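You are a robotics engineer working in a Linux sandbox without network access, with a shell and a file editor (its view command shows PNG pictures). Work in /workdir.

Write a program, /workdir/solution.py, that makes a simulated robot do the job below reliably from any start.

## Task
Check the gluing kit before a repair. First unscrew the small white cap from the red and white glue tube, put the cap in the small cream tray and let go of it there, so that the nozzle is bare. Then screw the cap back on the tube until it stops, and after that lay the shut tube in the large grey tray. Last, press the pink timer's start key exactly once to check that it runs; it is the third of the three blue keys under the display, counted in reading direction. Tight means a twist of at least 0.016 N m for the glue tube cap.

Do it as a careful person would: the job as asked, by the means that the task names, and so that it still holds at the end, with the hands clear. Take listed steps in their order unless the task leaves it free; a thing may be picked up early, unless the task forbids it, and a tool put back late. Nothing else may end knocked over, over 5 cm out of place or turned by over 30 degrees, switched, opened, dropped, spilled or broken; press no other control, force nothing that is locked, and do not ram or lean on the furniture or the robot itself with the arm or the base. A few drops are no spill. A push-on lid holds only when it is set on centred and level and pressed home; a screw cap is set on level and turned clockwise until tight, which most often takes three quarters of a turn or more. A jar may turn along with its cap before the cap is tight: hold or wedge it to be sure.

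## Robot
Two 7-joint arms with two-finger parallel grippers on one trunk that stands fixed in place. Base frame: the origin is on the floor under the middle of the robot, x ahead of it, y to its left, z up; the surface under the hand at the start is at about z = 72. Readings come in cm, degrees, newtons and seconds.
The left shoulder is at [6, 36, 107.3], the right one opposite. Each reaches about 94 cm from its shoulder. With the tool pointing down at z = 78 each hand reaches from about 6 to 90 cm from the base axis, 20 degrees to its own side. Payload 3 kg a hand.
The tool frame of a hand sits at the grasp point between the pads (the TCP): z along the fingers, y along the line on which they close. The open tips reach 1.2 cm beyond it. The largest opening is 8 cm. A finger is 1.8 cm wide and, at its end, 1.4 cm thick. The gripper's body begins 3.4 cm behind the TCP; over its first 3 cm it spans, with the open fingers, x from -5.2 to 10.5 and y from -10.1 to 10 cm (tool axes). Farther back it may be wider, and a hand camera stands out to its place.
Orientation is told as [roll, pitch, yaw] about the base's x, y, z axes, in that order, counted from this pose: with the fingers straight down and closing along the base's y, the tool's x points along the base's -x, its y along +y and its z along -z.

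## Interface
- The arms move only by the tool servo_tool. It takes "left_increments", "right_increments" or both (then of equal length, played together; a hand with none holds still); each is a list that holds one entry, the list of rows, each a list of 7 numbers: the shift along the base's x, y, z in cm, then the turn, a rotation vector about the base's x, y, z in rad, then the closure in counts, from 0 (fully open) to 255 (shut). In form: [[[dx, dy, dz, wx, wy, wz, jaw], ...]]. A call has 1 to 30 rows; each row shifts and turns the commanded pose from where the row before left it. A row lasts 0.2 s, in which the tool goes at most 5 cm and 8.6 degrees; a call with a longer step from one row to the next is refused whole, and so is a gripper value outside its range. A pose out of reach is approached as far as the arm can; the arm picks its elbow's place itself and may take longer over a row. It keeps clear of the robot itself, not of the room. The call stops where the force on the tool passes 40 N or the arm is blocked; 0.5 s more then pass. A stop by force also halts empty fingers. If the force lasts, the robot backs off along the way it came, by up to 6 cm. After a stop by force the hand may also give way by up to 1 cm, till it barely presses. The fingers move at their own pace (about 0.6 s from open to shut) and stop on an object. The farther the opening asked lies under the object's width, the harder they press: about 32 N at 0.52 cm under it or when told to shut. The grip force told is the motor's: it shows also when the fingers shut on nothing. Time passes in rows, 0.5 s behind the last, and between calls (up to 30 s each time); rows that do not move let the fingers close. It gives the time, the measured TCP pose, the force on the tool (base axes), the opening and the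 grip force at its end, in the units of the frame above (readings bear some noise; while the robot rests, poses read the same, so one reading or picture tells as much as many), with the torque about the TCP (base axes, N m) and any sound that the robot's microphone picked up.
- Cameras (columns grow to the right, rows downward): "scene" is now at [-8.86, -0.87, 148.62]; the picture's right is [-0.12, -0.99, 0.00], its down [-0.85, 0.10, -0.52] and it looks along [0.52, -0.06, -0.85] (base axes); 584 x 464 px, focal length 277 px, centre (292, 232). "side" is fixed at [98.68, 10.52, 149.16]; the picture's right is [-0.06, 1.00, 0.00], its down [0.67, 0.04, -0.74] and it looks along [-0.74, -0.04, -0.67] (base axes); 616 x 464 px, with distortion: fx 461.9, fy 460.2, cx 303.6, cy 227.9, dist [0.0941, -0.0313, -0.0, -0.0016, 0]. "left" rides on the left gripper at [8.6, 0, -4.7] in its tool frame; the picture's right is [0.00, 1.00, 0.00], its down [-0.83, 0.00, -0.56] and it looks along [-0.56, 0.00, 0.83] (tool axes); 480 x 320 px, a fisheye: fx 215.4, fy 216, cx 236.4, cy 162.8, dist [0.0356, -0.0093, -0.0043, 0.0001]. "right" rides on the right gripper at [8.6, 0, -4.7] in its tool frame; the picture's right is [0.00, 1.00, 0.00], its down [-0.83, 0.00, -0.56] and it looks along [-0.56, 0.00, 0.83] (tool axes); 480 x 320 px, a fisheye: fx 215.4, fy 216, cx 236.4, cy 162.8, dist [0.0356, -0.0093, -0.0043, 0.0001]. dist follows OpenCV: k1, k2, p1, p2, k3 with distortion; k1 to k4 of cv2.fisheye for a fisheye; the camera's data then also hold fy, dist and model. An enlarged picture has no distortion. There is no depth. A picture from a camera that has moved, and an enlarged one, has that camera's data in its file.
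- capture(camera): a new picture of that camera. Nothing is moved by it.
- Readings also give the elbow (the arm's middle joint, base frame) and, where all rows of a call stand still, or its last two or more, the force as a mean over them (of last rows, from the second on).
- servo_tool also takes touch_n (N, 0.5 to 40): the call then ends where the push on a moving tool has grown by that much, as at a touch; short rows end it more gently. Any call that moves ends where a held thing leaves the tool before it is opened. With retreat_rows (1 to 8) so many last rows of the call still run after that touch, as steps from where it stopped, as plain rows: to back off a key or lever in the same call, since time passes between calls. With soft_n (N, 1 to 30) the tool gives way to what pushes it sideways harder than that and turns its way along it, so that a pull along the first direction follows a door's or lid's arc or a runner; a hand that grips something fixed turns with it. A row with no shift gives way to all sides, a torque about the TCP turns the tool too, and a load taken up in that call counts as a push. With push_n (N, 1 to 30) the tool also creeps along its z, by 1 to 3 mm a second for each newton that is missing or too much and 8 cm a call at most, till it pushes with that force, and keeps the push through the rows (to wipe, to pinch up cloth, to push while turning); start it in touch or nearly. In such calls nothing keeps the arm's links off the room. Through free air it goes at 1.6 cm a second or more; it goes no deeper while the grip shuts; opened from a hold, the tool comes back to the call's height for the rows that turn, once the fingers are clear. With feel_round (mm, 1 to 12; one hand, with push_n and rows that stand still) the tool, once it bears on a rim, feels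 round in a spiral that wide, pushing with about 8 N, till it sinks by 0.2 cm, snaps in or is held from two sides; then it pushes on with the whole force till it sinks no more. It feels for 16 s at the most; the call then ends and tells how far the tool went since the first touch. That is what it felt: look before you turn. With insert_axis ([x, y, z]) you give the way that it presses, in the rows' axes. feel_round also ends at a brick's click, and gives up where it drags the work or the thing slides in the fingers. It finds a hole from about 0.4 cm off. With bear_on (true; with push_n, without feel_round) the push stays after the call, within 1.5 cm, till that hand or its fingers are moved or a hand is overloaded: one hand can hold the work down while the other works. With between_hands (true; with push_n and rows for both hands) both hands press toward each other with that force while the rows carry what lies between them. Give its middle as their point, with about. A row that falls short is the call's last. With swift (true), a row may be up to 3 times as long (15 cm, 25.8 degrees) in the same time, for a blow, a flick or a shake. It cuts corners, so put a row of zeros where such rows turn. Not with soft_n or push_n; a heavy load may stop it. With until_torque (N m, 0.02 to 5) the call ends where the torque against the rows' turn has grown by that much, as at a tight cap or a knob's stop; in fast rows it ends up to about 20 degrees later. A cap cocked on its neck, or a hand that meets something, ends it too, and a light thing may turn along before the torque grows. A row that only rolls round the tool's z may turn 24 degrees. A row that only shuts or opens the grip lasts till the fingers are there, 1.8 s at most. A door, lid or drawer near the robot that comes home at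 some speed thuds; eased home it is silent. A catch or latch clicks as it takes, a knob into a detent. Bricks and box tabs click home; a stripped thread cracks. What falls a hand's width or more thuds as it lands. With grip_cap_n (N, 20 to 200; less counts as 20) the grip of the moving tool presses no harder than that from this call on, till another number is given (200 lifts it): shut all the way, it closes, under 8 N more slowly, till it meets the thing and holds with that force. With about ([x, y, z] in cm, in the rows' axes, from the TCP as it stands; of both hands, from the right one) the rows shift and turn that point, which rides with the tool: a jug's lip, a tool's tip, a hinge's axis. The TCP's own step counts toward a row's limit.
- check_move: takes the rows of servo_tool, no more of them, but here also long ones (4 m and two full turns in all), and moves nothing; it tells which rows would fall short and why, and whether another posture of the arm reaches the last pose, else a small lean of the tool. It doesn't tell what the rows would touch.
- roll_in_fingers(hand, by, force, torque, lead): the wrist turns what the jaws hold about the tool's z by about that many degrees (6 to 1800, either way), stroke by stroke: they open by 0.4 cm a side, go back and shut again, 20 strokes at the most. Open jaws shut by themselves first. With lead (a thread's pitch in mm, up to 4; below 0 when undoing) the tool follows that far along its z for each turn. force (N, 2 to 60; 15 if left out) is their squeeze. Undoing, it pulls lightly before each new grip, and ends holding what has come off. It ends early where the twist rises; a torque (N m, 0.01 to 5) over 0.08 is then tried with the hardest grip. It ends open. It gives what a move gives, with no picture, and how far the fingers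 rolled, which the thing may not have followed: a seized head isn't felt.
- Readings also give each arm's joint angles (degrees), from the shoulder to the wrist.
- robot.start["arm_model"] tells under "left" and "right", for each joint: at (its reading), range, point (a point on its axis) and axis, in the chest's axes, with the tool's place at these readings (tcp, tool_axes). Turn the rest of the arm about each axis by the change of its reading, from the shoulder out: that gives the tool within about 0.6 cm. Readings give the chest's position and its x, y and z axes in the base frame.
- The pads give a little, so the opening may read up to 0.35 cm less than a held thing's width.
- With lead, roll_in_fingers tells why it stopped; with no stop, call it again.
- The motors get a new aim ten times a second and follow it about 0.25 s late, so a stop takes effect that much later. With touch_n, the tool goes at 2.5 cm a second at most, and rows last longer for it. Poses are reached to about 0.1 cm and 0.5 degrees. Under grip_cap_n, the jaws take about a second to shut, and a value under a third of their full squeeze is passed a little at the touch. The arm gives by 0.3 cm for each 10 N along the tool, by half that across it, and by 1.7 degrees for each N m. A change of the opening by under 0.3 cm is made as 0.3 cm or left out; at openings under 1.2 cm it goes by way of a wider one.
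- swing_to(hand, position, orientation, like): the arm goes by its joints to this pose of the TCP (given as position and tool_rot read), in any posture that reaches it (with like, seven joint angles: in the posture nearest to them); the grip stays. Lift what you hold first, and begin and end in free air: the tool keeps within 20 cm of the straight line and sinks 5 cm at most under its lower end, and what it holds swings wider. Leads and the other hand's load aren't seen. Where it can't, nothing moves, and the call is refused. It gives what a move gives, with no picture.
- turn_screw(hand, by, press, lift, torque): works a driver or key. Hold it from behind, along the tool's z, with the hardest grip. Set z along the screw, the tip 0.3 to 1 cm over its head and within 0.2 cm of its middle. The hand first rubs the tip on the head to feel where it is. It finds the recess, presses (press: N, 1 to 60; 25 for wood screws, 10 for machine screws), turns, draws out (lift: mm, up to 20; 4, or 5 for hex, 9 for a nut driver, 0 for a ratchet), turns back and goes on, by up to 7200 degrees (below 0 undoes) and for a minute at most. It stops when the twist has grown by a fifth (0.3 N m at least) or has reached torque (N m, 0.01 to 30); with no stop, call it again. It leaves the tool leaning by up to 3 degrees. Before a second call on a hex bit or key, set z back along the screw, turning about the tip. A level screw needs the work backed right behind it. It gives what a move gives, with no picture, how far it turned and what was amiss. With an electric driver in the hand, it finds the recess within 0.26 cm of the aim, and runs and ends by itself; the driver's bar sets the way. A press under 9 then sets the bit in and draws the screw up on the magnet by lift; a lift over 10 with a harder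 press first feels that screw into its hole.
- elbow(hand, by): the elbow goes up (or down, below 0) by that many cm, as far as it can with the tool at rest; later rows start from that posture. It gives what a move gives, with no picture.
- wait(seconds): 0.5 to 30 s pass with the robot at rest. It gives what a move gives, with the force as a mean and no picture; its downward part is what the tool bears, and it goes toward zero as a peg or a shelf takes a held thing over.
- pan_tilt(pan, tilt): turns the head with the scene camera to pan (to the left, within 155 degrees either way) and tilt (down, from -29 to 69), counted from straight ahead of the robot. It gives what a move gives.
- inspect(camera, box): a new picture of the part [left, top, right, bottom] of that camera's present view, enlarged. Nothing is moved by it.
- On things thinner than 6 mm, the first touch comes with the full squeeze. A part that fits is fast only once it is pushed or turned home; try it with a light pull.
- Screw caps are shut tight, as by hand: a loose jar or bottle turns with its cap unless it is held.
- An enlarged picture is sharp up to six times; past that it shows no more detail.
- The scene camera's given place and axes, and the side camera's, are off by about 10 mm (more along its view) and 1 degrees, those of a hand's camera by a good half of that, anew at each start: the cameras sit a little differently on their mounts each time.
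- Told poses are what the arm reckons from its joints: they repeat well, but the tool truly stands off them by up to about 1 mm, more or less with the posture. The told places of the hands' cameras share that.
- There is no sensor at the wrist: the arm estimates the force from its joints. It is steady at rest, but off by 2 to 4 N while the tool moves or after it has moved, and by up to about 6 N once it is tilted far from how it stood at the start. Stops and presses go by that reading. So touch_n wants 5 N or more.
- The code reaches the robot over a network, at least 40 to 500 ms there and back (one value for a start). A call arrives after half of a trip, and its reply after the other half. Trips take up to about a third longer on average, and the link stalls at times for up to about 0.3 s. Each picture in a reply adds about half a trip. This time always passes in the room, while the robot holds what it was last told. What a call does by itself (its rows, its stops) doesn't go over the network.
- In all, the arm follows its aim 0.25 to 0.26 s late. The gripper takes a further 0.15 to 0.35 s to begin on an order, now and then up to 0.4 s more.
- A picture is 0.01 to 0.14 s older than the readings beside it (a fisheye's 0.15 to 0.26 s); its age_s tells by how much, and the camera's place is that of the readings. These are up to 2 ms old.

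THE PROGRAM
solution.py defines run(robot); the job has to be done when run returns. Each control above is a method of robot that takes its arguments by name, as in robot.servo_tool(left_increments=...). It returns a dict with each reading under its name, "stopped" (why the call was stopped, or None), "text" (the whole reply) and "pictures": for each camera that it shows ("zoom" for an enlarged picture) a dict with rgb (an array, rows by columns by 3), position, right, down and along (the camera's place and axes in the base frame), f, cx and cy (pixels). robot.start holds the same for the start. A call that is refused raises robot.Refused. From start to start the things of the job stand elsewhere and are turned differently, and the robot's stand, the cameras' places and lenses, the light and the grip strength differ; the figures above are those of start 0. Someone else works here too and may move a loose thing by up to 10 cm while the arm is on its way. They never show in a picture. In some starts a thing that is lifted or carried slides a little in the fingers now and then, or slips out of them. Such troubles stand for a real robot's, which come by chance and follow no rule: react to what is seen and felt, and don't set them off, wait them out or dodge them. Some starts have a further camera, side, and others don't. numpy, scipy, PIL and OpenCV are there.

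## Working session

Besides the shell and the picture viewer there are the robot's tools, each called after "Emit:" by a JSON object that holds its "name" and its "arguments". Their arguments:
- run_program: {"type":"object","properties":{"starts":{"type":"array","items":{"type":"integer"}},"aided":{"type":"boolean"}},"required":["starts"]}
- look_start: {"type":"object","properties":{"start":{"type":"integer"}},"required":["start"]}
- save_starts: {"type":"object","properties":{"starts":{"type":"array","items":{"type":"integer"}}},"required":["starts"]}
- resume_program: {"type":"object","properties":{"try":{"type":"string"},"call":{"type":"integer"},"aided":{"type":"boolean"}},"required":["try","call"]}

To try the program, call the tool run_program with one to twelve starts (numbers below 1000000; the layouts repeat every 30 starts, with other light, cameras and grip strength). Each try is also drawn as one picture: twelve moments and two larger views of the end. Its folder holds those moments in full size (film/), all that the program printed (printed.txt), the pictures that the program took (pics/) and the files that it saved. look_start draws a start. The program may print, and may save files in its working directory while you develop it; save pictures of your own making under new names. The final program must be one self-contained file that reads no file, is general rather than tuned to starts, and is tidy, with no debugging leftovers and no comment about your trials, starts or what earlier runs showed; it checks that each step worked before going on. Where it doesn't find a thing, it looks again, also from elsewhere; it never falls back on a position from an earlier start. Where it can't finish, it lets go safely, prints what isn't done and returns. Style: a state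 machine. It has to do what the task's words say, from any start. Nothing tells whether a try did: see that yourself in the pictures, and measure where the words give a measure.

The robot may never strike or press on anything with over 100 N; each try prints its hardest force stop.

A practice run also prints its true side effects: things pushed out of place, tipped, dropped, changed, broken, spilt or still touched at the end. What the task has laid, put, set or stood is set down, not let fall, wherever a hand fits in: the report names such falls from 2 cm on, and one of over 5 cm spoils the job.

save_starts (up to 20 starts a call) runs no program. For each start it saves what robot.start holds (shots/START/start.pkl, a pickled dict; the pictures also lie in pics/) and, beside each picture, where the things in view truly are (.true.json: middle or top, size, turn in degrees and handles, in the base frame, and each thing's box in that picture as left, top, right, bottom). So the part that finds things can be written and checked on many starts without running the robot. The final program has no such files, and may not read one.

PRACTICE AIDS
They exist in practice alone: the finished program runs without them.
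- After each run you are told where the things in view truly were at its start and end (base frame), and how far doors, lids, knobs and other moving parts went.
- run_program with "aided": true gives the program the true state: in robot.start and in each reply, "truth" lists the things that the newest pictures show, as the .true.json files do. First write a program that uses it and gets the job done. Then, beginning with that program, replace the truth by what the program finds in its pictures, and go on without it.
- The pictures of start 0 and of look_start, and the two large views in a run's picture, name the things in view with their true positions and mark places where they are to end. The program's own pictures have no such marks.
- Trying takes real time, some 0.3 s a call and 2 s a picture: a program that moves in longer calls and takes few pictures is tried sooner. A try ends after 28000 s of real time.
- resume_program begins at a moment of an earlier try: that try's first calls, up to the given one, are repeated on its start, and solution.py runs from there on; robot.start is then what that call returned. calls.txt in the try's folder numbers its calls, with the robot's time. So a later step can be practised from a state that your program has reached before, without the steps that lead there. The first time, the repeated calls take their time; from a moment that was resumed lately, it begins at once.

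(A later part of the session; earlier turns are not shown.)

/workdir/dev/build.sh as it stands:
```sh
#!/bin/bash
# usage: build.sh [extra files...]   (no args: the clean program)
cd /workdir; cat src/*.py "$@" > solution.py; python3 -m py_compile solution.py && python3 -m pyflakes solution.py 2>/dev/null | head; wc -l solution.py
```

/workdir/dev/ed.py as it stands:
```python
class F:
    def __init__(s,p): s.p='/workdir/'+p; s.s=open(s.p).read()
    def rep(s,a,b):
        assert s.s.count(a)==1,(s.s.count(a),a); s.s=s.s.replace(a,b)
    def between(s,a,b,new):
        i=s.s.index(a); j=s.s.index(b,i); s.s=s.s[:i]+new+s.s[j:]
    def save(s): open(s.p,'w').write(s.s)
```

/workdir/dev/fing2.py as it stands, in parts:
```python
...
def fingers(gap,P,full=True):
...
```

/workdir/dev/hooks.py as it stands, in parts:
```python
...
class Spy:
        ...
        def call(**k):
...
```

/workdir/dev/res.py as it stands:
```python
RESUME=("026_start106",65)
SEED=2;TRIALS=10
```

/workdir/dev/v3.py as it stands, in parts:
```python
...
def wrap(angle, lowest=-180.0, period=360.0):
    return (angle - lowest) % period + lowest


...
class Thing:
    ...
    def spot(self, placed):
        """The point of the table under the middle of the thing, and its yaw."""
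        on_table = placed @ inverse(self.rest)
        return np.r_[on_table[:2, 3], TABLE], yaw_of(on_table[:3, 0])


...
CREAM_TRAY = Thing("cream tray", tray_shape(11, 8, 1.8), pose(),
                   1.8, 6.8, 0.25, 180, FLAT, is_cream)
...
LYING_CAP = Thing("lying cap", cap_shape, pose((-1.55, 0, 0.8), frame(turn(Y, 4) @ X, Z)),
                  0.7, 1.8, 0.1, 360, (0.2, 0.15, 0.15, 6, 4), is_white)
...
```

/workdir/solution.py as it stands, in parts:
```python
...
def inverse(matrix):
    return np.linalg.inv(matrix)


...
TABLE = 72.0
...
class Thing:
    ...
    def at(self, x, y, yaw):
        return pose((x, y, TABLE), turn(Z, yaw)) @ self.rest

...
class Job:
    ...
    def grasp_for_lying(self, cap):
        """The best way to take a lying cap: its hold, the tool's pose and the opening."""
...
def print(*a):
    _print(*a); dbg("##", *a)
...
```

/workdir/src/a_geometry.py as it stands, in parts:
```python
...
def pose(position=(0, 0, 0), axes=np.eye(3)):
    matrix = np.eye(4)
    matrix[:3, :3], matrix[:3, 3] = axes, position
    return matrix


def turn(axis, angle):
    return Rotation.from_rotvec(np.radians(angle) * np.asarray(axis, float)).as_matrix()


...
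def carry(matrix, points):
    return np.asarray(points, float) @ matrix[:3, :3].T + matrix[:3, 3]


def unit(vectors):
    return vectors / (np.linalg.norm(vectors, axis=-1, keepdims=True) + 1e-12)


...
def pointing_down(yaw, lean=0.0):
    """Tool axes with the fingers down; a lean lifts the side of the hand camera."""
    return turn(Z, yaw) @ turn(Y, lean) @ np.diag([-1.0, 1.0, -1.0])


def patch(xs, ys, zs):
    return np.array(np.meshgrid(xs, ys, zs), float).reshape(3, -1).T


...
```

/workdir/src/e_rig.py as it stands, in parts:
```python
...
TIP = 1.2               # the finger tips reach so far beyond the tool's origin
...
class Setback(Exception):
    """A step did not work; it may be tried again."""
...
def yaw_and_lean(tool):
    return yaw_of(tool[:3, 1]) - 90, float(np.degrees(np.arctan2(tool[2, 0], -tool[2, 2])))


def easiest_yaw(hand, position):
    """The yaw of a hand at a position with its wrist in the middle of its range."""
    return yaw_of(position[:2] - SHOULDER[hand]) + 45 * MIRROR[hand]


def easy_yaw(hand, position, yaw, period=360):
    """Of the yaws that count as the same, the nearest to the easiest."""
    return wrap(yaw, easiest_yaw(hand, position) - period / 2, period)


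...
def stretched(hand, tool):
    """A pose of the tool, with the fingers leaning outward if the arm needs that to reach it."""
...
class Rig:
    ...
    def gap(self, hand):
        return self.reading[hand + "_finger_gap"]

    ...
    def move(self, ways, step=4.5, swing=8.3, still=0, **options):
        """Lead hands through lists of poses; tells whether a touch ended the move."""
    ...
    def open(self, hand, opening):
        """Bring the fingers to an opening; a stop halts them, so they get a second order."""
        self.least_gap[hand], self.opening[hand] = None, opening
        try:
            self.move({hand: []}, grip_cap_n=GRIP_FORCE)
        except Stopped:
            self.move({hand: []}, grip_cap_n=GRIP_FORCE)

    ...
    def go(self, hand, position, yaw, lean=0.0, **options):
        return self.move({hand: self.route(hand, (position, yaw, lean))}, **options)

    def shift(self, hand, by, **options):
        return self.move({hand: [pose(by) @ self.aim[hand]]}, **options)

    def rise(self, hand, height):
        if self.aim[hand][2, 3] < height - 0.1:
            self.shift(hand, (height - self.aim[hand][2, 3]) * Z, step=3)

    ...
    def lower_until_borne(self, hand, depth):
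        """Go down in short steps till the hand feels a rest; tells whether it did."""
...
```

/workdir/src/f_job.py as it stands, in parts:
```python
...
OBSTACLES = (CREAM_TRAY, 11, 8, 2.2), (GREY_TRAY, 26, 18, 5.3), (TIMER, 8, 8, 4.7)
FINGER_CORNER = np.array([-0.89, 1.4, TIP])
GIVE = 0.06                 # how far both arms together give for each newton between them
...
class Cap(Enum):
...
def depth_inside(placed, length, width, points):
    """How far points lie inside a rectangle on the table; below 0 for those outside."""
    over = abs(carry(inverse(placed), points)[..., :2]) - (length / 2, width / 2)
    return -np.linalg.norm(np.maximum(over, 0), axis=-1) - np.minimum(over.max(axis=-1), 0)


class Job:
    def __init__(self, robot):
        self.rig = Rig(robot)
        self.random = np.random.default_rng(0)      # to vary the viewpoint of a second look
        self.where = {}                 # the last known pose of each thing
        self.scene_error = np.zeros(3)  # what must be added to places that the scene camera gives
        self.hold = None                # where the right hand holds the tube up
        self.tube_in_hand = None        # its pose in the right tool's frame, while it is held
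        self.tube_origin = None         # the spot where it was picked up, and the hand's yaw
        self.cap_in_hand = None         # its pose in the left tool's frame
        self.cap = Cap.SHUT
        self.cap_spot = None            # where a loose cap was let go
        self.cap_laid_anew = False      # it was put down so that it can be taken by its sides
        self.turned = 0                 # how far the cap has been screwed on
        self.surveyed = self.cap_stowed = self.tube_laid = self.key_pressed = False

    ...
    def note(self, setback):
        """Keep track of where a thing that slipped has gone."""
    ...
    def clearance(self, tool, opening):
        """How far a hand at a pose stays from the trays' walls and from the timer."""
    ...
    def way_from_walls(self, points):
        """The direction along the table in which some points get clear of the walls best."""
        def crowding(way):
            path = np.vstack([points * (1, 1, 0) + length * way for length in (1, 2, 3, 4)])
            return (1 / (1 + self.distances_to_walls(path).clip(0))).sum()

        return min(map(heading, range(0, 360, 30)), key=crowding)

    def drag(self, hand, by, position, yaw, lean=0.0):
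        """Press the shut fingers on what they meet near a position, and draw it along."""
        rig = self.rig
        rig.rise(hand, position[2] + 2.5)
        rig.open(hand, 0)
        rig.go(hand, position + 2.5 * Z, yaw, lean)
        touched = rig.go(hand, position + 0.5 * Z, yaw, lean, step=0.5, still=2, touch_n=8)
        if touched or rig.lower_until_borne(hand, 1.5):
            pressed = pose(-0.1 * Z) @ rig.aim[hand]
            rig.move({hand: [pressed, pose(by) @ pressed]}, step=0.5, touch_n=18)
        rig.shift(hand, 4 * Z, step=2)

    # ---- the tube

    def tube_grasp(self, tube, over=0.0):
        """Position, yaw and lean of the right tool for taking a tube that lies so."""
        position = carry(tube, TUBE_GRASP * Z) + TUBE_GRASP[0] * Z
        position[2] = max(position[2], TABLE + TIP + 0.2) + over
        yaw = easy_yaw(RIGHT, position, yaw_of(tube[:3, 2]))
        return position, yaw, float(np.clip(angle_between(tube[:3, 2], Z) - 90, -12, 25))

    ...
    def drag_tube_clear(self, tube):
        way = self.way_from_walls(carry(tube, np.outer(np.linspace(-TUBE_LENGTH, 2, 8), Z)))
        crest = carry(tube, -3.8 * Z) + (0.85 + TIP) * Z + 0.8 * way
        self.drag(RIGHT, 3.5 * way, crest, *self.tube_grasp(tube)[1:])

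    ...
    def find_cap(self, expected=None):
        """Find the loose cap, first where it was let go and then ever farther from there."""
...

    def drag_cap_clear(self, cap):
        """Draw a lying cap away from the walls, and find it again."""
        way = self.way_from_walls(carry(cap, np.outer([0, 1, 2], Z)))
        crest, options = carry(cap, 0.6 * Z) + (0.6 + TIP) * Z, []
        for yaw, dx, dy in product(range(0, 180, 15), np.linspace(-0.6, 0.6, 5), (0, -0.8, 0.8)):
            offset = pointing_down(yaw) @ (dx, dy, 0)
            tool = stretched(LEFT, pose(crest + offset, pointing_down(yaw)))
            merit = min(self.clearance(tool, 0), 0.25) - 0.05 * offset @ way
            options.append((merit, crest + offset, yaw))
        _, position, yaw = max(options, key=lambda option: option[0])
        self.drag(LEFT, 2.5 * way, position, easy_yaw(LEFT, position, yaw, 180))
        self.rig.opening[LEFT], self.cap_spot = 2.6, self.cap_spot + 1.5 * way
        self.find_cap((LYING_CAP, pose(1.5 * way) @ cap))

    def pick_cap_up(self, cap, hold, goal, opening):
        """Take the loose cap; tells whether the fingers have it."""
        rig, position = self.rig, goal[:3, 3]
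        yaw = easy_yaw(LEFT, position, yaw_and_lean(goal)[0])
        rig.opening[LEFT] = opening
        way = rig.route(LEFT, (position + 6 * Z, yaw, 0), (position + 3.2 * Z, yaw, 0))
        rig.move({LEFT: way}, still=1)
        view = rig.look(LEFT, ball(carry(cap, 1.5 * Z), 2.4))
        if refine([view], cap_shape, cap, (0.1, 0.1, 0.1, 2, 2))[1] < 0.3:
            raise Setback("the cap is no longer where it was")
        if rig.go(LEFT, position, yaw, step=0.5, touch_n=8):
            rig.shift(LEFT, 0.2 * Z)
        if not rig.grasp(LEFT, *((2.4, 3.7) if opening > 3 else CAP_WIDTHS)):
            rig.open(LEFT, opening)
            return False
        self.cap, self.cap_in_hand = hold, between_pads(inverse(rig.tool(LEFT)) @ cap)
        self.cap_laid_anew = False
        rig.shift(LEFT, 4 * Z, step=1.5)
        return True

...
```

View /workdir/v/r.png

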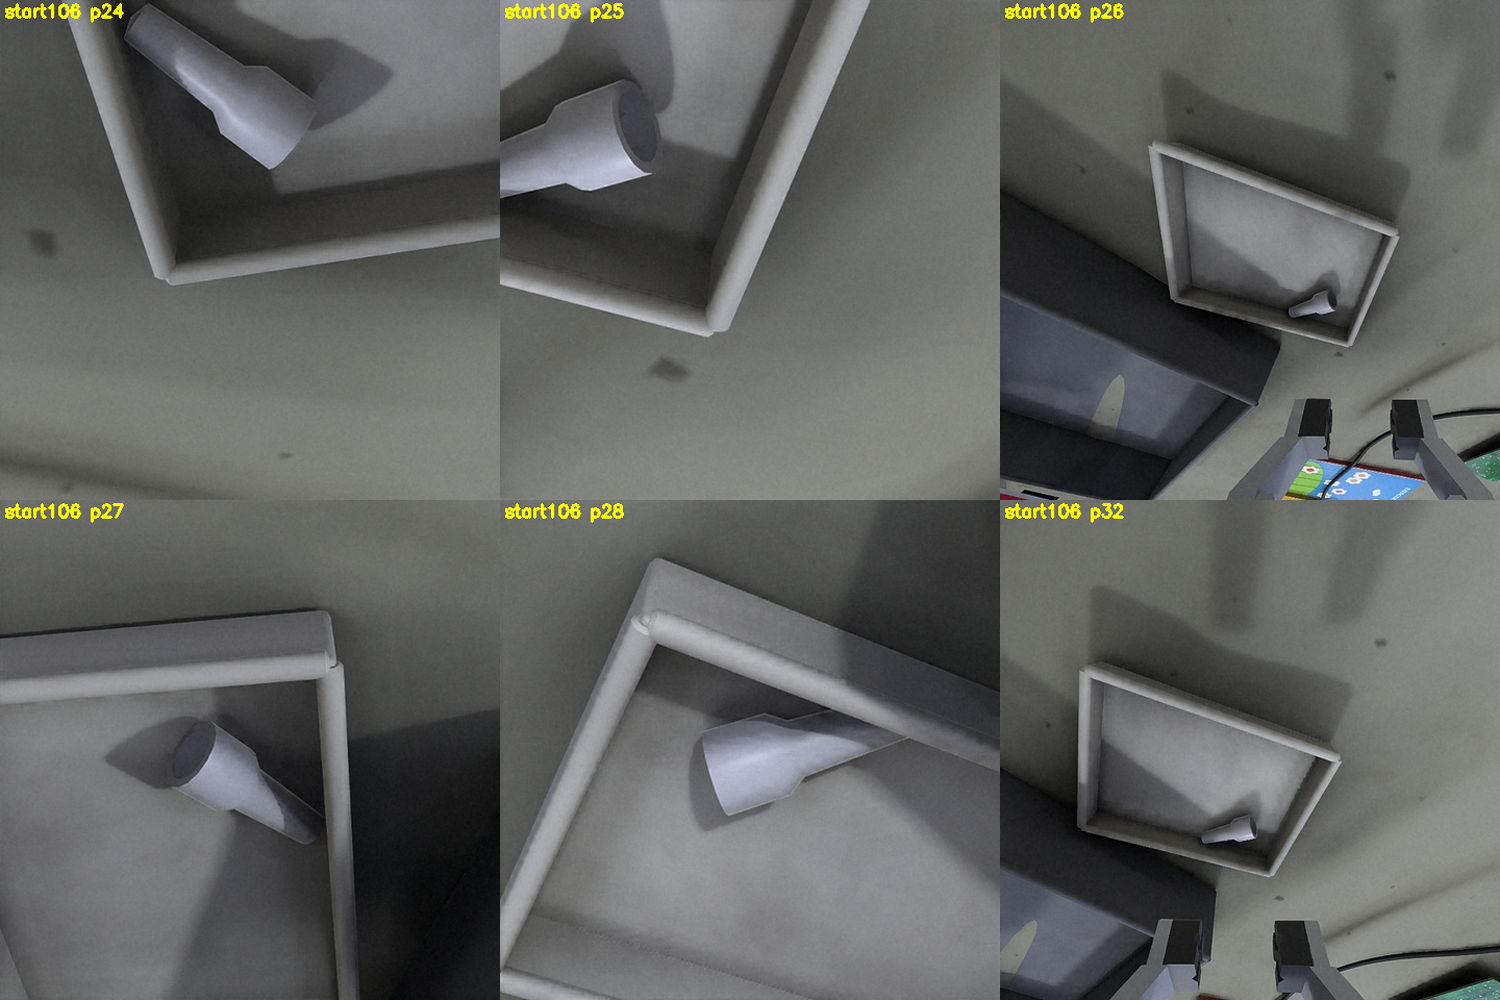

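```bash
cd /workdir; cp -r src dev/src_before_brace; python3 - <<'E'
import sys; sys.path.insert(0,'dev')
from ed import F
f=F('src/f_job.py')
f.between('    def drag(self, hand, by','    # ---- the tube','''    def drag(self, hand, tool, by, opening=0.0):
        """Press the fingers on what they meet near a pose, and draw it along.

        Open fingers close by as much meanwhile, so that the leading one stands still.
        """
        rig, position, (yaw, lean) = self.rig, tool[:3, 3], yaw_and_lean(tool)
        if not opening:
            self.drags += 1
            if self.drags > MOST_DRAGS:
                raise Setback("more dragging might pull a tray along")
        rig.rise(hand, position[2] + 2.5)
        rig.open(hand, opening)
        rig.go(hand, position + 2.5 * Z, easy_yaw(hand, position, yaw), lean)
        way = [pose(height * Z) @ tool for height in (2.5, 0.5)]
        if rig.move({hand: way}, step=0.5, still=2, touch_n=8) or rig.lower_until_borne(hand, 1.5):
            rig.shift(hand, -0.1 * Z)
            for _ in range(5):
                rig.opening[hand] = max(rig.opening[hand] - np.linalg.norm(by) / 5, 0)
                if rig.shift(hand, by / (10 if opening else 5), touch_n=18):
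                    break
        rig.shift(hand, 4 * Z, step=2)

''')
f.rep('''        self.drag(RIGHT, 3.5 * way, crest, *self.tube_grasp(tube)[1:])''',
'''        self.drag(RIGHT, pose(crest, pointing_down(*self.tube_grasp(tube)[1:])), 3.5 * way)''')
f.between('    def drag_cap_clear','    def pick_cap_up','''    def plain_drag(self, cap):
        """How to draw a lying cap away from the walls with the shut fingers."""
        way = self.way_from_walls(carry(cap, np.outer([0, 1, 2], Z)))
        crest, options = carry(cap, 0.6 * Z) + (0.6 + TIP) * Z, []
        for yaw, dx, dy in product(range(0, 180, 15), np.linspace(-0.6, 0.6, 5), (0, -0.8, 0.8)):
            axes = pointing_down(easy_yaw(LEFT, crest, yaw, 180))
            offset = axes @ (dx, dy, 0)
            tool = pose(crest + offset, axes)
            merit = min(self.clearance(stretched(LEFT, tool), 0), 0.25) - 0.05 * offset @ way
            options.append((merit, tool, 2.5 * way))
        return max(options, key=lambda option: option[0])[1:]

    def braced_drag(self, cap, tray):
        """How to draw the cap inward with one finger while the other holds the light tray back."""
        crest, options = carry(cap, 0.55 * Z) + 0.62 * Z, []
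        for yaw, side in product(range(0, 180, 15), (-1, 1)):
            axes = pointing_down(easy_yaw(LEFT, crest, yaw, 180)) @ turn(X, 4 * side)
            way = side * unit(axes[:, 1] * (1, 1, 0))
            room, length = max((depth_inside(tray, 10, 7, crest + length * way), length)
                               for length in (2.0, 2.5, 3.0))
            for dx, dy, opening in product((0, -0.5, 0.5), (0, 0.35), np.arange(4, 7.9, 0.25)):
                place = crest + axes @ (dx, side * (opening / 2 + 0.7 + dy), -TIP)
                tool = stretched(LEFT, pose(place, axes))
                brace = carry(tool, patch([-0.9, 0.9], [side * opening / 2], [TIP]))
                gaps = -depth_inside(tray, 11, 8, brace)
                if gaps.min() > 0.2 and gaps.max() < 1.6 and abs(tool[2, 1] - axes[2, 1]) < 0.05:
                    clear = min(self.clearance(tool, opening), 0.25)
                    merit = 6 * clear + room - 0.5 * gaps.sum() - 0.3 * (abs(dx) + dy)
                    options += [(merit, tool, length * way, opening)] * int(clear > 0.1)
        if not options:
            raise Setback("there is no room to draw the cap off the tray's wall")
        return max(options, key=lambda option: option[0])[1:]

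    def drag_cap_clear(self, cap):
        """Draw a lying cap away from the walls, and find it again."""
        tray = self.where.get(CREAM_TRAY.name)
        inside = tray is not None and depth_inside(tray, 11, 8, carry(cap, Z)) > 0
        tool, by, *opening = self.braced_drag(cap, tray) if inside else self.plain_drag(cap)
        self.drag(LEFT, tool, by, *opening)
        self.rig.opening[LEFT], self.cap_spot = 2.6, self.cap_spot + 0.8 * by
        self.find_cap((LYING_CAP, pose(0.8 * by) @ cap))

''')
f.rep('''        self.turned = 0                 # how far''','''        self.drags = 0                  # how often a thing was drawn away from a wall
        self.turned = 0                 # how far''')
f.rep('''FINGER_CORNER =''','''MOST_DRAGS = 3
FINGER_CORNER =''')
f.save()
E
cat src/a_geometry.py | sed -n 1,85p; sed -n '/def fetch_cap/,/---- the timer/p' src/f_job.py
```

```text
"""Check the gluing kit: cap off and into the cream tray, cap back on, tube into the grey
tray, start key pressed.

Things are found by fitting their outlines to edges in the pictures.  The job is a state
machine (class Job): each state checks its own result, and the next state follows from
where the tube and the cap then are, so that a slip or a miss leads back to an earlier one.
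"""
from collections import Counter
from dataclasses import dataclass
from enum import Enum, auto
from itertools import product

import cv2
import numpy as np
from scipy.spatial.transform import Rotation

# ------------------------------------------------------------------ geometry
# Lengths are in cm and angles in degrees.  A pose is a 4 x 4 matrix.

X, Y, Z = np.eye(3)


def pose(position=(0, 0, 0), axes=np.eye(3)):
    matrix = np.eye(4)
    matrix[:3, :3], matrix[:3, 3] = axes, position
    return matrix


def turn(axis, angle):
    return Rotation.from_rotvec(np.radians(angle) * np.asarray(axis, float)).as_matrix()


def nudge(step):
    """The pose for a shift (three numbers) and a rotation vector (up to three more)."""
    step = np.r_[step, np.zeros(6 - len(step))]
    return pose(step[:3], turn(step[3:], 1))


def inverse(matrix):
    return np.linalg.inv(matrix)


def carry(matrix, points):
    return np.asarray(points, float) @ matrix[:3, :3].T + matrix[:3, 3]


def unit(vectors):
    return vectors / (np.linalg.norm(vectors, axis=-1, keepdims=True) + 1e-12)


def frame(z_axis, x_hint):
    """Axes with the given z, and x as near to the hint as it can be."""
    z_axis = unit(np.asarray(z_axis, float))
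    x_axis = unit(x_hint - z_axis * (z_axis @ x_hint))
    return np.c_[x_axis, np.cross(z_axis, x_axis), z_axis]


def heading(yaw):
    return turn(Z, yaw) @ X


def yaw_of(vector):
    return float(np.degrees(np.arctan2(vector[1], vector[0])))


def angle_between(a, b):
    return float(np.degrees(np.arccos(np.clip(unit(a) @ unit(b), -1, 1))))


def wrap(angle, lowest=-180.0, period=360.0):
    return (angle - lowest) % period + lowest


def pointing_down(yaw, lean=0.0):
    """Tool axes with the fingers down; a lean lifts the side of the hand camera."""
    return turn(Z, yaw) @ turn(Y, lean) @ np.diag([-1.0, 1.0, -1.0])


def patch(xs, ys, zs):
    return np.array(np.meshgrid(xs, ys, zs), float).reshape(3, -1).T


def ball(centre, radius):
    return centre + radius * np.r_[np.eye(3), -np.eye(3)]

    def fetch_cap(self):
        rig = self.rig
        if "cap" not in self.where:
            if self.leaning(LEFT) or rig.aim[LEFT][2, 3] > HOLD_HEIGHT:
                self.clear_left()
            rig.opening[LEFT] = 2.6
            self.find_cap()
        thing, cap = self.where.pop("cap")
        if thing is STANDING_CAP:
            if not self.pick_cap_up(cap, *self.grasp_for_standing(cap)):
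                raise Setback("the fingers missed the cap")
            return
        hold, goal, opening = self.grasp_for_lying(cap)
        crowded = self.clearance(stretched(LEFT, goal), opening) < 0.1
        if crowded or not self.pick_cap_up(cap, hold, goal, opening):
            self.drag_cap_clear(cap)
            raise Setback("the fingers could not get round the cap where it lay")

    # ---- the timer
```

```bash
cd /workdir; dev/build.sh; cat > dev/t_brace.py <<'E'
import sys,time; sys.path.insert(0,'/workdir')
from solution import *
rng=np.random.default_rng(int(sys.argv[1])); res=Counter(); t0=time.time(); nplan=0
for trial in range(int(sys.argv[2])):
    job=Job.__new__(Job); job.cap_laid_anew=bool(int(sys.argv[3]))
    tray=CREAM_TRAY.at(rng.uniform(44,66),rng.uniform(-12,2),rng.uniform(0,180)); job.where={CREAM_TRAY.name:tray}
    a=rng.uniform(0,360) if rng.random()<0.5 else 90*rng.integers(4)+rng.uniform(-5,5)
    cap=LYING_CAP.at(0,0,a); cap[2,3]+=0.2-TABLE
    pts=carry(cap,[(0,y,z) for y,z in((.67,0),(-.67,0),(.67,1),(-.67,1),(.34,3.1),(-.34,3.1))]+[(y,0,z) for y,z in((.67,0),(-.67,0),(.67,1),(-.67,1),(.34,3.1),(-.34,3.1))])
    g=rng.choice([0.05,0.05,1.0,2.5],2)
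    off=np.r_[5-pts[:,0].max()-g[0],3.5-pts[:,1].max()-g[1],0]
    cap=tray@pose(off)@cap; log=[]
    for n in range(4):
        hold,goal,opening=job.grasp_for_lying(cap)
        if job.clearance(stretched(LEFT,goal),opening)>=0.1: res[n,hold.name]+=1; break
        try: tool,by,op=job.braced_drag(cap,tray); nplan+=1
        except Setback: res['none',n]+=1; print('none',round(a),g,log); break
        log.append(((inverse(tray)[:3,:3]@by)[:2].round(1).tolist(),float(op))); cap=pose(0.85*by)@cap
    else: res['many']+=1; print('many',round(a),g,log)
print(sorted(res.items(),key=str),nplan,time.time()-t0)
E
python3 dev/t_brace.py 0 150 0 & python3 dev/t_brace.py 1 150 1; wait
```

```text
1857 solution.py
[((0, 'AWKWARD'), 22), ((0, 'CROSSWISE'), 57), ((1, 'AWKWARD'), 12), ((1, 'CROSSWISE'), 50), ((2, 'AWKWARD'), 4), ((2, 'CROSSWISE'), 5)] 80 29.92392635345459
[((0, 'CROSSWISE'), 63), ((1, 'CROSSWISE'), 62), ((2, 'CROSSWISE'), 11), ((3, 'CROSSWISE'), 14)] 126 33.37422704696655
```

```bash
cd /workdir; cat > dev/exp_wall.py <<'E'


def _truth(rig):
    o = rig.call("capture", camera=LEFT)
    t = {x["name"]: x for x in o.get("truth") or [] if "centre" in x}
    if "glue tube cap" not in t or "screw tray" not in t: return "?"
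    c, tr = t["glue tube cap"], t["screw tray"]
    rel = (turn(Z, -tr["yaw"]) @ (np.array(c["centre"]) - tr["centre"]))[:2].round(1)
    return f"tray {tr['centre'][:2]} {tr['yaw']:.0f} cap {rel} axis {wrap(c['yaw'] + 90 - tr['yaw']):.0f} tilt {c.get('tilt')}"
def _exp(self):
    rig = self.rig; rng = np.random.default_rng(SEED); self.cap_stowed = True; self.cap_laid_anew = False
    for trial in range(TRIALS):
        n = 0; t0 = rig.reading["clock"]; self.drags = 0
        while self.cap in (Cap.LOOSE, Cap.AWKWARD) and n < 6:
            n += 1
            try: (self.fetch_cap if self.cap is Cap.LOOSE else self.stow_cap)()
            except Setback as s:
                print("    ", str(s)[:40], _truth(rig)); self.note(s)
                if "not to be seen" in str(s): n += 4
        print(trial, "->", self.cap.name, "visits", n, "%.0f s" % (rig.reading["clock"] - t0))
        if self.cap in (Cap.LOOSE, Cap.AWKWARD) or trial == TRIALS - 1: break
        tray = self.where[CREAM_TRAY.name]; spot, yaw = CREAM_TRAY.spot(tray)
        try:
            if self.cap is Cap.UPRIGHT:
                y = easy_yaw(LEFT, spot, yaw, 180)
                rig.go(LEFT, spot + 6 * Z, y); rig.go(LEFT, spot + 3.3 * Z, y, 35); rig.open(LEFT, 2.6); rig.shift(LEFT, 4 * Z); rig.go(LEFT, spot + 8 * Z, y)
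                self.cap, self.cap_spot = Cap.LOOSE, spot.copy()
            else:
                while True:
                    a = rng.uniform(0, 360) if rng.random() < 0.35 else 90 * rng.integers(4) + rng.uniform(-5, 5)
                    y = easy_yaw(LEFT, spot, yaw + a)
                    if abs(y - easiest_yaw(LEFT, spot)) < 140: break
                tool = pose((0, 0, 0), pointing_down(y)); cap = inverse(pose(axes=tray[:3, :3])) @ tool @ self.cap_in_hand
                pts = carry(cap, [(s * u, s * v, z) for r, z in ((.67, 0), (.67, 1), (.34, 3.1)) for s in (r, -r) for u, v in ((1, 0), (0, 1))])
                sg = rng.choice([-1, 1], 2); g = rng.choice([0.15, 0.15, 0.15, 1.0, 2.2], 2)
                off = sg * (np.array([5, 3.5]) - (pts[:, :2] * sg).max(axis=0) - g)
                p = carry(tray, np.r_[off, 0]); p[2] = TABLE
                rig.go(LEFT, p + 7 * Z, y); rig.go(LEFT, p + 3.15 * Z, y, step=1, touch_n=8); rig.open(LEFT, rig.gap(LEFT) + 0.5); rig.shift(LEFT, 4 * Z)
                self.cap, self.cap_spot = Cap.LOOSE, p
            print("  placed", _truth(rig))
        except Setback as s: print("  setup:", s); self.note(s)
Job.run = _exp
E
printf 'RESUME=("026_start106",65)\nSEED=3;TRIALS=9\n' > dev/res.py; dev/build.sh dev/hooks.py dev/res.py dev/exp_wall.py
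```

```text
1970 solution.py
```

Emit:
{"name": "resume_program", "arguments": {"try": "026_start106", "call": 65, "aided": true}}

```text
start 106: the program ran to its end; ended at 386 s after 264 calls; force stops 3, the hardest at 40 N; side effects: screw tray was pushed out of place; glue tube is still touched; glue tube/cap is still touched; screw tray is still touched; picture: runs/042_start106/film.png
truly, at the start (base frame, cm): glue tube middle [43.0, 9.9, 72.8], turned -90.0 degrees; glue tube cap middle [36.8, 9.8, 73.3], turned -90.0 degrees; screw tray top [51.3, -0.1, 72.2], turned -165.0 degrees; scrap tray top [46.3, -20.9, 72.2], turned 89.0 degrees; timer start key middle [55.4, 30.0, 74.3], slid to -0.0 (shut 0.0, open 0.2); timer minute key middle [55.4, 34.0, 74.3], slid to -0.0 (shut 0.0, open 0.2); timer second key middle [55.4, 32.0, 74.3], slid to -0.0 (shut 0.0, open 0.2); pink kitchen timer middle [58.0, 32.0, 74.3], turned -90.0 degrees; test lamp cord middle [73.2, 36.9, 74.7]; scrap tray middle [46.3, -20.9, 74.5], turned 89.0 degrees; screw tray middle [51.3, -0.1, 72.9], turned -165.0 degrees; test lamp plug middle [78.4, 28.0, 76.5], turned -86.0 degrees; soldering iron plug middle [78.8, 23.0, 76.5], turned -86.0 degrees; power strip middle [79.1, 19.2, 73.6], turned -86.0 degrees; test lamp holder middle [77.0, 55.0, 75.1], turned -90.0 degrees; power strip switch middle [79.6, 11.8, 75.4], turned to -0.0 degrees (shut 0.0, open 24.0)
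truly, at the end (base frame, cm): glue tube middle [47.5, -58.9, 86.7], turned 165.0 degrees; glue tube cap middle [62.1, -29.7, 94.4], turned -158.0 degrees; screw tray top [64.7, -33.6, 95.0], turned -97.0 degrees; scrap tray top [46.3, -21.0, 72.2], turned 89.0 degrees; screw tray middle [64.6, -33.5, 95.6], turned -97.0 degrees; blue mains tester middle [66.5, -42.6, 72.7], turned -87.0 degrees; blue notebook cover middle [75.5, -26.4, 72.5], turned to -0.0 degrees (shut 0.0, open 180.0); blue notebook middle [75.6, -26.5, 72.2], turned -72.0 degrees; scrap tray middle [46.3, -21.0, 74.5], turned 89.0 degrees; yellow notebook cover middle [78.9, -38.2, 72.8], turned to -0.0 degrees (shut 0.0, open 180.0); yellow notebook middle [78.9, -38.3, 72.5], turned -80.0 degrees; red-ringed circuit board middle [83.5, -5.1, 72.7], turned -84.0 degrees; small square circuit board middle [93.5, -7.0, 72.4], turned -62.0 degrees
truly, parts that move: timer start key slides from 0 (shut) to 2 (open) mm: -0 at the start, -0 to -0 on the way, -0 at the end; timer minute key slides from 0 (shut) to 2 (open) mm: -0 at the start, -0 to -0 on the way, -0 at the end; timer second key slides from 0 (shut) to 2 (open) mm: -0 at the start, -0 to -0 on the way, -0 at the end; power strip switch turns from 0 (shut) to 24 (open) degrees: -0 at the start, -0 to -0 on the way, -0 at the end; blue notebook cover turns from 0 (shut) to 180 (open) degrees: -0 at the start, -0 to -0 on the way, -0 at the end; yellow notebook cover turns from 0 (shut) to 180 (open) degrees: -0 at the start, -0 to -0 on the way, -0 at the end
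0 -> UPRIGHT visits 1 6 s
  placed tray [51.3, -0.1] -165 cap [ 1.2 -0.9] axis 6 tilt 97
  the cap rests in the cream tray
1 -> CROSSWISE visits 3 48 s
  placed tray [51.4, -0.4] -165 cap [-4.2  1.6] axis -93 tilt 97
     the fingers could not get round the cap  tray [51.0, -0.4] -165 cap [-2.6  1.9] axis 92 tilt 97
2 -> CROSSWISE visits 2 44 s
  placed tray [51.0, -0.4] -165 cap [4.1 2. ] axis -109 tilt 97
     the move was stopped: stopped in row 1 ( tray [51.0, -0.4] -165 cap [4.1 2.1] axis -100 tilt 92
     the move was stopped: stopped in row 1 ( tray [51.0, -0.8] -166 cap [3.8 1.6] axis -95 tilt 90
     the fingers could not get round the cap  tray [52.1, -0.3] -171 cap [3.6 1.7] axis -101 tilt 97
     the fingers could not get round the cap  tray [52.4, -0.1] -172 cap [1.9 1.5] axis -42 tilt 97
3 -> CROSSWISE visits 5 122 s
  placed tray [52.5, -0.1] -172 cap [-3.3 -2.9] axis 16 tilt 97
     the cream tray was not found from near b tray [66.5, -31.0] -99 cap [-3.3 -2.9] axis 39 tilt 104
     the left arm fell short of its aim tray [65.1, -33.2] -98 cap [-3.3 -3. ] axis 31 tilt 102
     the left arm fell short of its aim tray [65.0, -33.2] -97 cap [-3.4 -2.8] axis 30 tilt 102
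     the left arm fell short of its aim tray [64.9, -33.3] -97 cap [-3.5 -2.9] axis 30 tilt 101
     the left arm fell short of its aim tray [64.6, -33.5] -97 cap [-3.5 -2.9] axis 29 tilt 101
4 -> AWKWARD visits 6 49 s
```

```bash
cd /workdir; d=runs/042_start106; n=$(grep -n "## 2 ->" $d/dbg.txt | cut -d: -f1); sed -n "$n,\$p" $d/dbg.txt | sed 's/| R.*Mz [-0-9.]*//; s/{.stops so far.*//; s/tube \[[^]]*\] t[0-9]* y[-0-9.]*//; s/(the readings are.*//' | grep -v "refine<fitted" | cut -c1-190 | head -118
```

```text
## 2 -> CROSSWISE visits 2 44 s
164 203.2 go<_exp L L [47.63 -3.3  79.03] y-80 j-12 g 1.25 F [-0.6 -2.3  0.2]   
165 205.3 go<_exp L L [47.59 -3.23 75.15] y-80 j-10 g 1.25 F [-0.3 -1.5 -0.1]   
166 206.5 open<_exp L L [47.59 -3.22 75.16] y-80 j-10 g 1.77 F [-0.  -1.4 -0.4]   
167 207.4 shift<_exp L L [47.6  -3.28 79.23] y-80 j-12 g 1.77 F [ 0.  -0.6 -0.1]   
168 pic 26 left _truth<_exp   cap [47.6, -3.4, 72.8] t97 y-4.0
##   placed tray [51.0, -0.4] -165 cap [4.1 2. ] axis -109 tilt 97
169 209.1 go<make_room R L [47.63 -3.23 79.16] y-80 j-12 g 1.77 F [0.5 0.  0.2]   
170 210.4 shift<rise L L [47.61 -3.25 90.  ] y-80 j-20 g 2.56 F [-0.4 -0.5 -0.4]   
171 214.0 go<find_cap L L [49.61 -3.26 93.01] y21 j70 g 2.56 F [-0.5 -1.5 -0.2]   
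172 pic 27 left look<find_cap   cap [47.6, -3.4, 72.8] t97 y-4.0
173 215.5 go<find_cap L L [48.69 -4.33 83.99] y10 j68 g 2.56 F [-0.9 -1.2  1.5]   
174 216.5 go<view_cap L L [48.75 -4.26 80.48] y10 j69 g 2.56 F [ 0.  -1.2  1.6]   
175 pic 28 left look<view_cap   cap [47.6, -3.4, 72.8] t97 y-4.0
176 217.9 spin<view_cap L L [48.71 -4.24 80.48] y-50 j16 g 2.56 F [ 0.  -0.1 -0.2]   
177 pic 29 left look<view_cap   cap [47.6, -3.4, 72.8] t97 y-4.0
178 219.6 go<view_cap L L [47.75 -3.25 80.5 ] y-50 j17 g 2.56 F [ 0.4 -1.3  0.3]   
179 pic 30 left look<view_cap   cap [47.6, -3.4, 72.8] t97 y-4.0
180 221.1 spin<view_cap L L [47.76 -3.26 80.56] y-110 j-37 g 2.56 F [-0.1 -1.1 -0.3]   
181 pic 31 left look<view_cap   cap [47.6, -3.4, 72.8] t97 y-4.0
182 pic 32 left look<look_for   cap [47.6, -3.4, 72.8] t97 y-4.0
   fit 73 refine<settle pics [32] v [ 0.15 -0.43  0.11  0.32 -0.33 -1.89] sh [0.7]
183 223.0 open<drag L L [47.75 -3.26 80.56] y-110 j-37 g 6.25 F [-0.3 -1.  -0.2]   
184 225.9 go<drag L L [49.01  1.44 76.8 ] y-15 j46 g 6.25 F [-0.3 -0.9  0. ]   
185 227.9 drag<drag_cap_clear L L [48.99  1.34 74.82] y-15 j43 g 6.25 F [ 0.6 -2.2  0.2]   
186 229.1 shift<lower_until_borne L L [49.    1.35 74.66] y-15 j43 g 6.25 F [ 0.4 -2.1  0.6]   
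187 230.2 shift<lower_until_borne L L [49.    1.34 74.54] y-15 j43 g 6.25 F [ 0.4 -2.3  0.5]   
188 231.4 shift<lower_until_borne L L [49.    1.35 74.43] y-15 j43 g 6.25 F [ 0.5 -2.1  2.6]   
189 232.6 shift<lower_until_borne L L [49.02  1.35 74.41] y-15 j43 g 6.25 F [-0.1 -1.5  5.6]   
190 233.3 shift<drag L L [49.03  1.35 74.4 ] y-15 j43 g 6.23 F [-0.8 -0.5  8.2]   
191 234.3 shift<drag L L [48.99  1.34 74.43] y-15 j42 g 5.76 F [ 0.6 -2.7  0.3]  stopped in row 1 (left hand): the force on the tool passed its limit at 40 N 
192 235.4 shift<drag  L [49.02  1.33 74.44] y-15 j42 g 5.76 F [ 0.6 -2.7  0.4]   
193 pic 33 left _truth<_exp   cap [47.6, -3.5, 72.9] t92 y5.0
##      the move was stopped: stopped in row 1 ( tray [51.0, -0.4] -165 cap [4.1 2.1] axis -100 tilt 92
194 237.2 shift<rise L L [49.04  1.39 90.03] y-15 j32 g 2.58 F [ 0.7 -0.2  0.1]   
195 238.6 go<find_cap L L [49.66 -3.22 93.02] y5 j58 g 2.58 F [-0.5 -1.5  0.3]   
196 pic 34 left look<find_cap   cap [47.6, -3.5, 72.8] t97 y-4.0
197 240.2 go<find_cap L L [48.76 -4.56 83.97] y10 j70 g 2.58 F [-0.6  0.6  0.7]   
198 241.3 go<view_cap L L [48.76 -4.54 80.5 ] y10 j72 g 2.58 F [-0.2  0.4  0.6]   
199 pic 35 left look<view_cap   cap [47.6, -3.5, 72.8] t97 y-4.0
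200 242.7 spin<view_cap L L [48.79 -4.57 80.49] y-50 j19 g 2.58 F [-0.2  0.4 -0.5]   
201 pic 36 left look<view_cap   cap [47.6, -3.5, 72.8] t97 y-4.0
202 244.4 go<view_cap L L [47.64 -3.3  80.48] y-50 j20 g 2.58 F [ 0.4  0.1 -0.3]   
203 pic 37 left look<view_cap   cap [47.6, -3.5, 72.8] t97 y-4.0
204 245.9 spin<view_cap L L [47.68 -3.24 80.53] y-110 j-34 g 2.58 F [-0.4  0.3 -0.1]   
205 pic 38 left look<view_cap   cap [47.6, -3.5, 72.8] t97 y-4.0
206 pic 39 left look<look_for   cap [47.6, -3.5, 72.8] t97 y-4.0
   fit 87 refine<settle pics [39] v [-0.08 -0.32  0.13  0.27 -0.46 -2.12] sh [0.68]
207 247.8 open<drag L L [47.68 -3.24 80.52] y-110 j-35 g 6.29 F [-0.4  0.3 -0.2]   
208 250.8 go<drag L L [49.05  1.26 76.93] y-15 j48 g 6.29 F [-1.1 -0.9 -0.7]   
209 252.8 drag<drag_cap_clear L L [49.    1.28 74.88] y-15 j46 g 6.29 F [-0.  -0.6  0.1]   
210 254.0 shift<lower_until_borne L L [49.    1.27 74.74] y-15 j47 g 6.29 F [ 0.2 -0.5  0.2]   
211 255.2 shift<lower_until_borne L L [49.01  1.27 74.59] y-15 j47 g 6.29 F [-0.1 -0.4  0.2]   
212 256.4 shift<lower_until_borne L L [49.02  1.28 74.44] y-15 j47 g 6.29 F [ 0.  -0.   1.8]   
213 257.5 shift<lower_until_borne L L [49.03  1.28 74.42] y-15 j46 g 6.29 F [-0.6  0.6  5. ]   
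214 258.3 shift<drag L L [49.04  1.28 74.41] y-15 j46 g 6.29 F [-1.1  1.1  7.5]   
215 259.6 shift<drag L L [49.05  1.35 74.41] y-15 j46 g 5.81 F [-0.5 -2.8  5.2]   
216 260.5 shift<drag L L [49.01  1.37 74.4 ] y-15 j46 g 5.6 F [-0.5  0.7  0.7]  stopped in row 1 (left hand): the force on the tool passed its limit at 40 N 
217 261.5 shift<drag  L [49.02  1.36 74.42] y-15 j46 g 5.62 F [-0.5  0.4 -0. ]   
218 pic 40 left _truth<_exp   cap [47.7, -3.3, 72.9] t90 y9.0
##      the move was stopped: stopped in row 1 ( tray [51.0, -0.8] -166 cap [3.8 1.6] axis -95 tilt 90
219 263.4 shift<rise L L [49.01  1.38 90.02] y-15 j34 g 2.62 F [ 1.  -0.6 -0.3]   
220 265.0 go<find_cap L L [49.66 -3.31 93.08] y12 j66 g 2.62 F [-0.3 -1.   0.5]   
221 pic 41 left look<find_cap   cap [47.7, -3.4, 72.8] t97 y-2.0
222 266.9 go<find_cap L L [57.15 -1.25 84.05] y10 j64 g 2.62 F [-0.1 -0.7  0.6]   
223 267.9 go<view_cap L L [57.14 -1.29 80.57] y10 j65 g 2.62 F [-0.8 -0.4  0.4]   
224 pic 42 left look<view_cap   cap [47.7, -3.4, 72.8] t97 y-2.0
225 269.4 spin<view_cap L L [57.16 -1.23 80.57] y-50 j11 g 2.62 F [-0.3 -0.7 -0.2]   
226 pic 43 left look<view_cap   cap [47.7, -3.4, 72.8] t97 y-2.0
227 272.3 go<find_cap L L [48.8  -4.74 84.03] y10 j73 g 2.62 F [ 0.  -1.2  0.6]   
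228 273.3 go<view_cap L L [48.73 -4.75 80.58] y10 j74 g 2.62 F [ 0.1 -0.8 -0.4]   
229 pic 44 left look<view_cap   cap [47.7, -3.4, 72.8] t97 y-2.0
230 274.8 spin<view_cap L L [48.78 -4.76 80.58] y-50 j21 g 2.62 F [ 0.1 -1.4 -0.4]   
231 pic 45 left look<view_cap   cap [47.7, -3.4, 72.8] t97 y-2.0
232 pic 46 left look<look_for   cap [47.7, -3.4, 72.8] t97 y-2.0
   fit 112 refine<settle pics [46] v [ 0.24 -0.21  0.09  1.01 -1.18 -2.71] sh [0.81]
233 277.7 open<drag L L [48.76 -4.78 80.55] y-50 j21 g 6.8 F [ 0.4 -1.5 -0.2]   
234 278.9 go<drag L L [49.73  1.66 77.06] y-30 j37 g 6.8 F [-0.8 -0.6  1.3]   
235 280.9 drag<drag_cap_clear L L [49.79  1.64 74.99] y-30 j34 g 6.8 F [-0.7 -0.5 -0.3]   
236 282.0 shift<lower_until_borne L L [49.8   1.65 74.9 ] y-30 j34 g 6.8 F [-0.7 -0.5 -0.4]   
237 283.2 shift<lower_until_borne L L [49.82  1.67 74.74] y-30 j34 g 6.8 F [-0.7 -0.3 -0.6]   
238 284.4 shift<lower_until_borne L L [49.79  1.66 74.57] y-30 j34 g 6.8 F [-0.6 -0.5 -0.7]   
239 285.5 shift<lower_until_borne L L [49.8   1.64 74.44] y-30 j34 g 6.8 F [-0.7 -0.6 -0.8]   
240 286.7 shift<lower_until_borne L L [49.83  1.66 74.35] y-30 j34 g 6.78 F [-0.7  0.2  1.8]   
241 287.5 shift<drag L L [49.83  1.65 74.33] y-30 j34 g 6.78 F [-1.2  0.7  3.7]   
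242 288.8 shift<drag L L [49.9   1.71 74.37] y-30 j34 g 6.4 F [-1.1 -1.6  4. ]   
243 290.0 shift<drag L L [50.    1.91 74.38] y-30 j35 g 5.93 F [-1.5 -1.8  3.8]   
244 291.3 shift<drag L L [50.09  2.16 74.38] y-30 j34 g 5.55 F [-1.  -1.6  3.4]   
245 292.6 shift<drag L L [50.19  2.29 74.41] y-30 j34 g 5.17 F [-1.4 -2.3  4.2]   
246 293.9 shift<drag L L [50.34  2.38 74.62] y-30 j34 g 4.77 F [ 0.3 -0.2 -0.2]  stopped in row 1 (left hand): the force on the tool changed by as much as was asked; the commanded pose now l
247 294.9 shift<drag  L [50.35  2.35 74.66] y-30 j34 g 4.77 F [ 0.4 -0.3 -0.3]   
248 295.9 shift<drag L L [50.34  2.28 78.66] y-30 j32 g 4.77 F [-0.1 -1.1  0. ]   
249 297.2 go<view_cap L L [48.46 -1.79 80.55] y-30 j38 g 2.56 F [ 0.3  0.  -0.2]   
250 pic 47 left look<view_cap   cap [48.8, -2.5, 72.8] t97 y-2.0
251 298.7 spin<view_cap L L [48.51 -1.83 80.55] y-90 j-16 g 2.56 F [-0.7 -1.   0. ]   
252 pic 48 left look<view_cap   cap [48.8, -2.5, 72.8] t97 y-2.0
253 pic 49 left look<look_for   cap [48.8, -2.5, 72.8] t97 y-2.0
   fit 125 refine<settle pics [49] v [ 0.2  -0.3   0.17 -1.1  -0.1  -0.12] sh [0.66]
254 pic 50 left _truth<_exp   cap [48.8, -2.5, 72.8] t97 y-2.0
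##      the fingers could not get round the cap  tray [52.1, -0.3] -171 cap [3.6 1.7] axis -101 tilt 97
255 301.9 open<drag L L [48.45 -1.78 80.5 ] y-90 j-16 g 6.27 F [-0.5 -0.9 -0.1]   
256 304.3 go<drag L L [50.76  2.33 76.88] y-30 j36 g 6.27 F [-1.1 -1.1 -0.3]   
257 306.2 drag<drag_cap_clear L L [50.76  2.3  74.85] y-30 j33 g 6.27 F [ 0.2  0.2 -0.2]   
258 307.4 shift<lower_until_borne L L [50.78  2.3  74.76] y-30 j33 g 6.27 F [ 0.2  0.  -0. ]   
259 308.6 shift<lower_until_borne L L [50.76  2.32 74.61] y-30 j33 g 6.27 F [ 0.2 -0.  -0.1]   
260 309.8 shift<lower_until_borne L L [50.8   2.34 74.46] y-30 j33 g 6.27 F [ 0.4  0.2 -0.1]   
261 310.9 shift<lower_until_borne L L [50.81  2.33 74.36] y-30 j33 g 6.27 F [-0.1  1.   2.6]   
262 311.7 shift<drag L L [50.82  2.33 74.35] y-30 j32 g 6.27 F [-0.6  1.4  4.4]   
263 313.0 shift<drag L L [50.95  2.36 74.38] y-30 j32 g 5.89 F [-1.1 -0.1  4.6]   
264 314.3 shift<drag L L [51.01  2.46 74.41] y-30 j32 g 5.53 F [-1.2 -1.5  4.5]   
265 315.6 shift<drag L L [51.13  2.77 74.37] y-30 j32 g 5.04 F [-0.6 -0.1  3.7]   
266 316.8 shift<drag L L [51.24  2.99 74.33] y-30 j32 g 4.62 F [0.8 0.7 4.3]   
267 318.1 shift<drag L L [51.27  3.12 74.11] y-30 j32 g 4.22 F [ 0.4  0.2 -0.1]   
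268 319.1 shift<drag L L [51.26  3.17 78.13] y-30 j30 g 4.22 F [ 0.1  0.  -0.3]   
269 320.4 go<view_cap L L [49.63 -0.99 80.51] y-30 j36 g 2.6 F [ 1.2 -0.1 -0.6]   
270 pic 51 left look<view_cap   cap [50.7, -1.9, 72.8] t97 y56.0
271 321.9 spin<view_cap L L [49.61 -0.9  80.48] y-90 j-18 g 2.6 F [ 1.5 -1.2 -0.4]   
272 pic 52 left look<view_cap   cap [50.7, -1.9, 72.8] t97 y56.0
```

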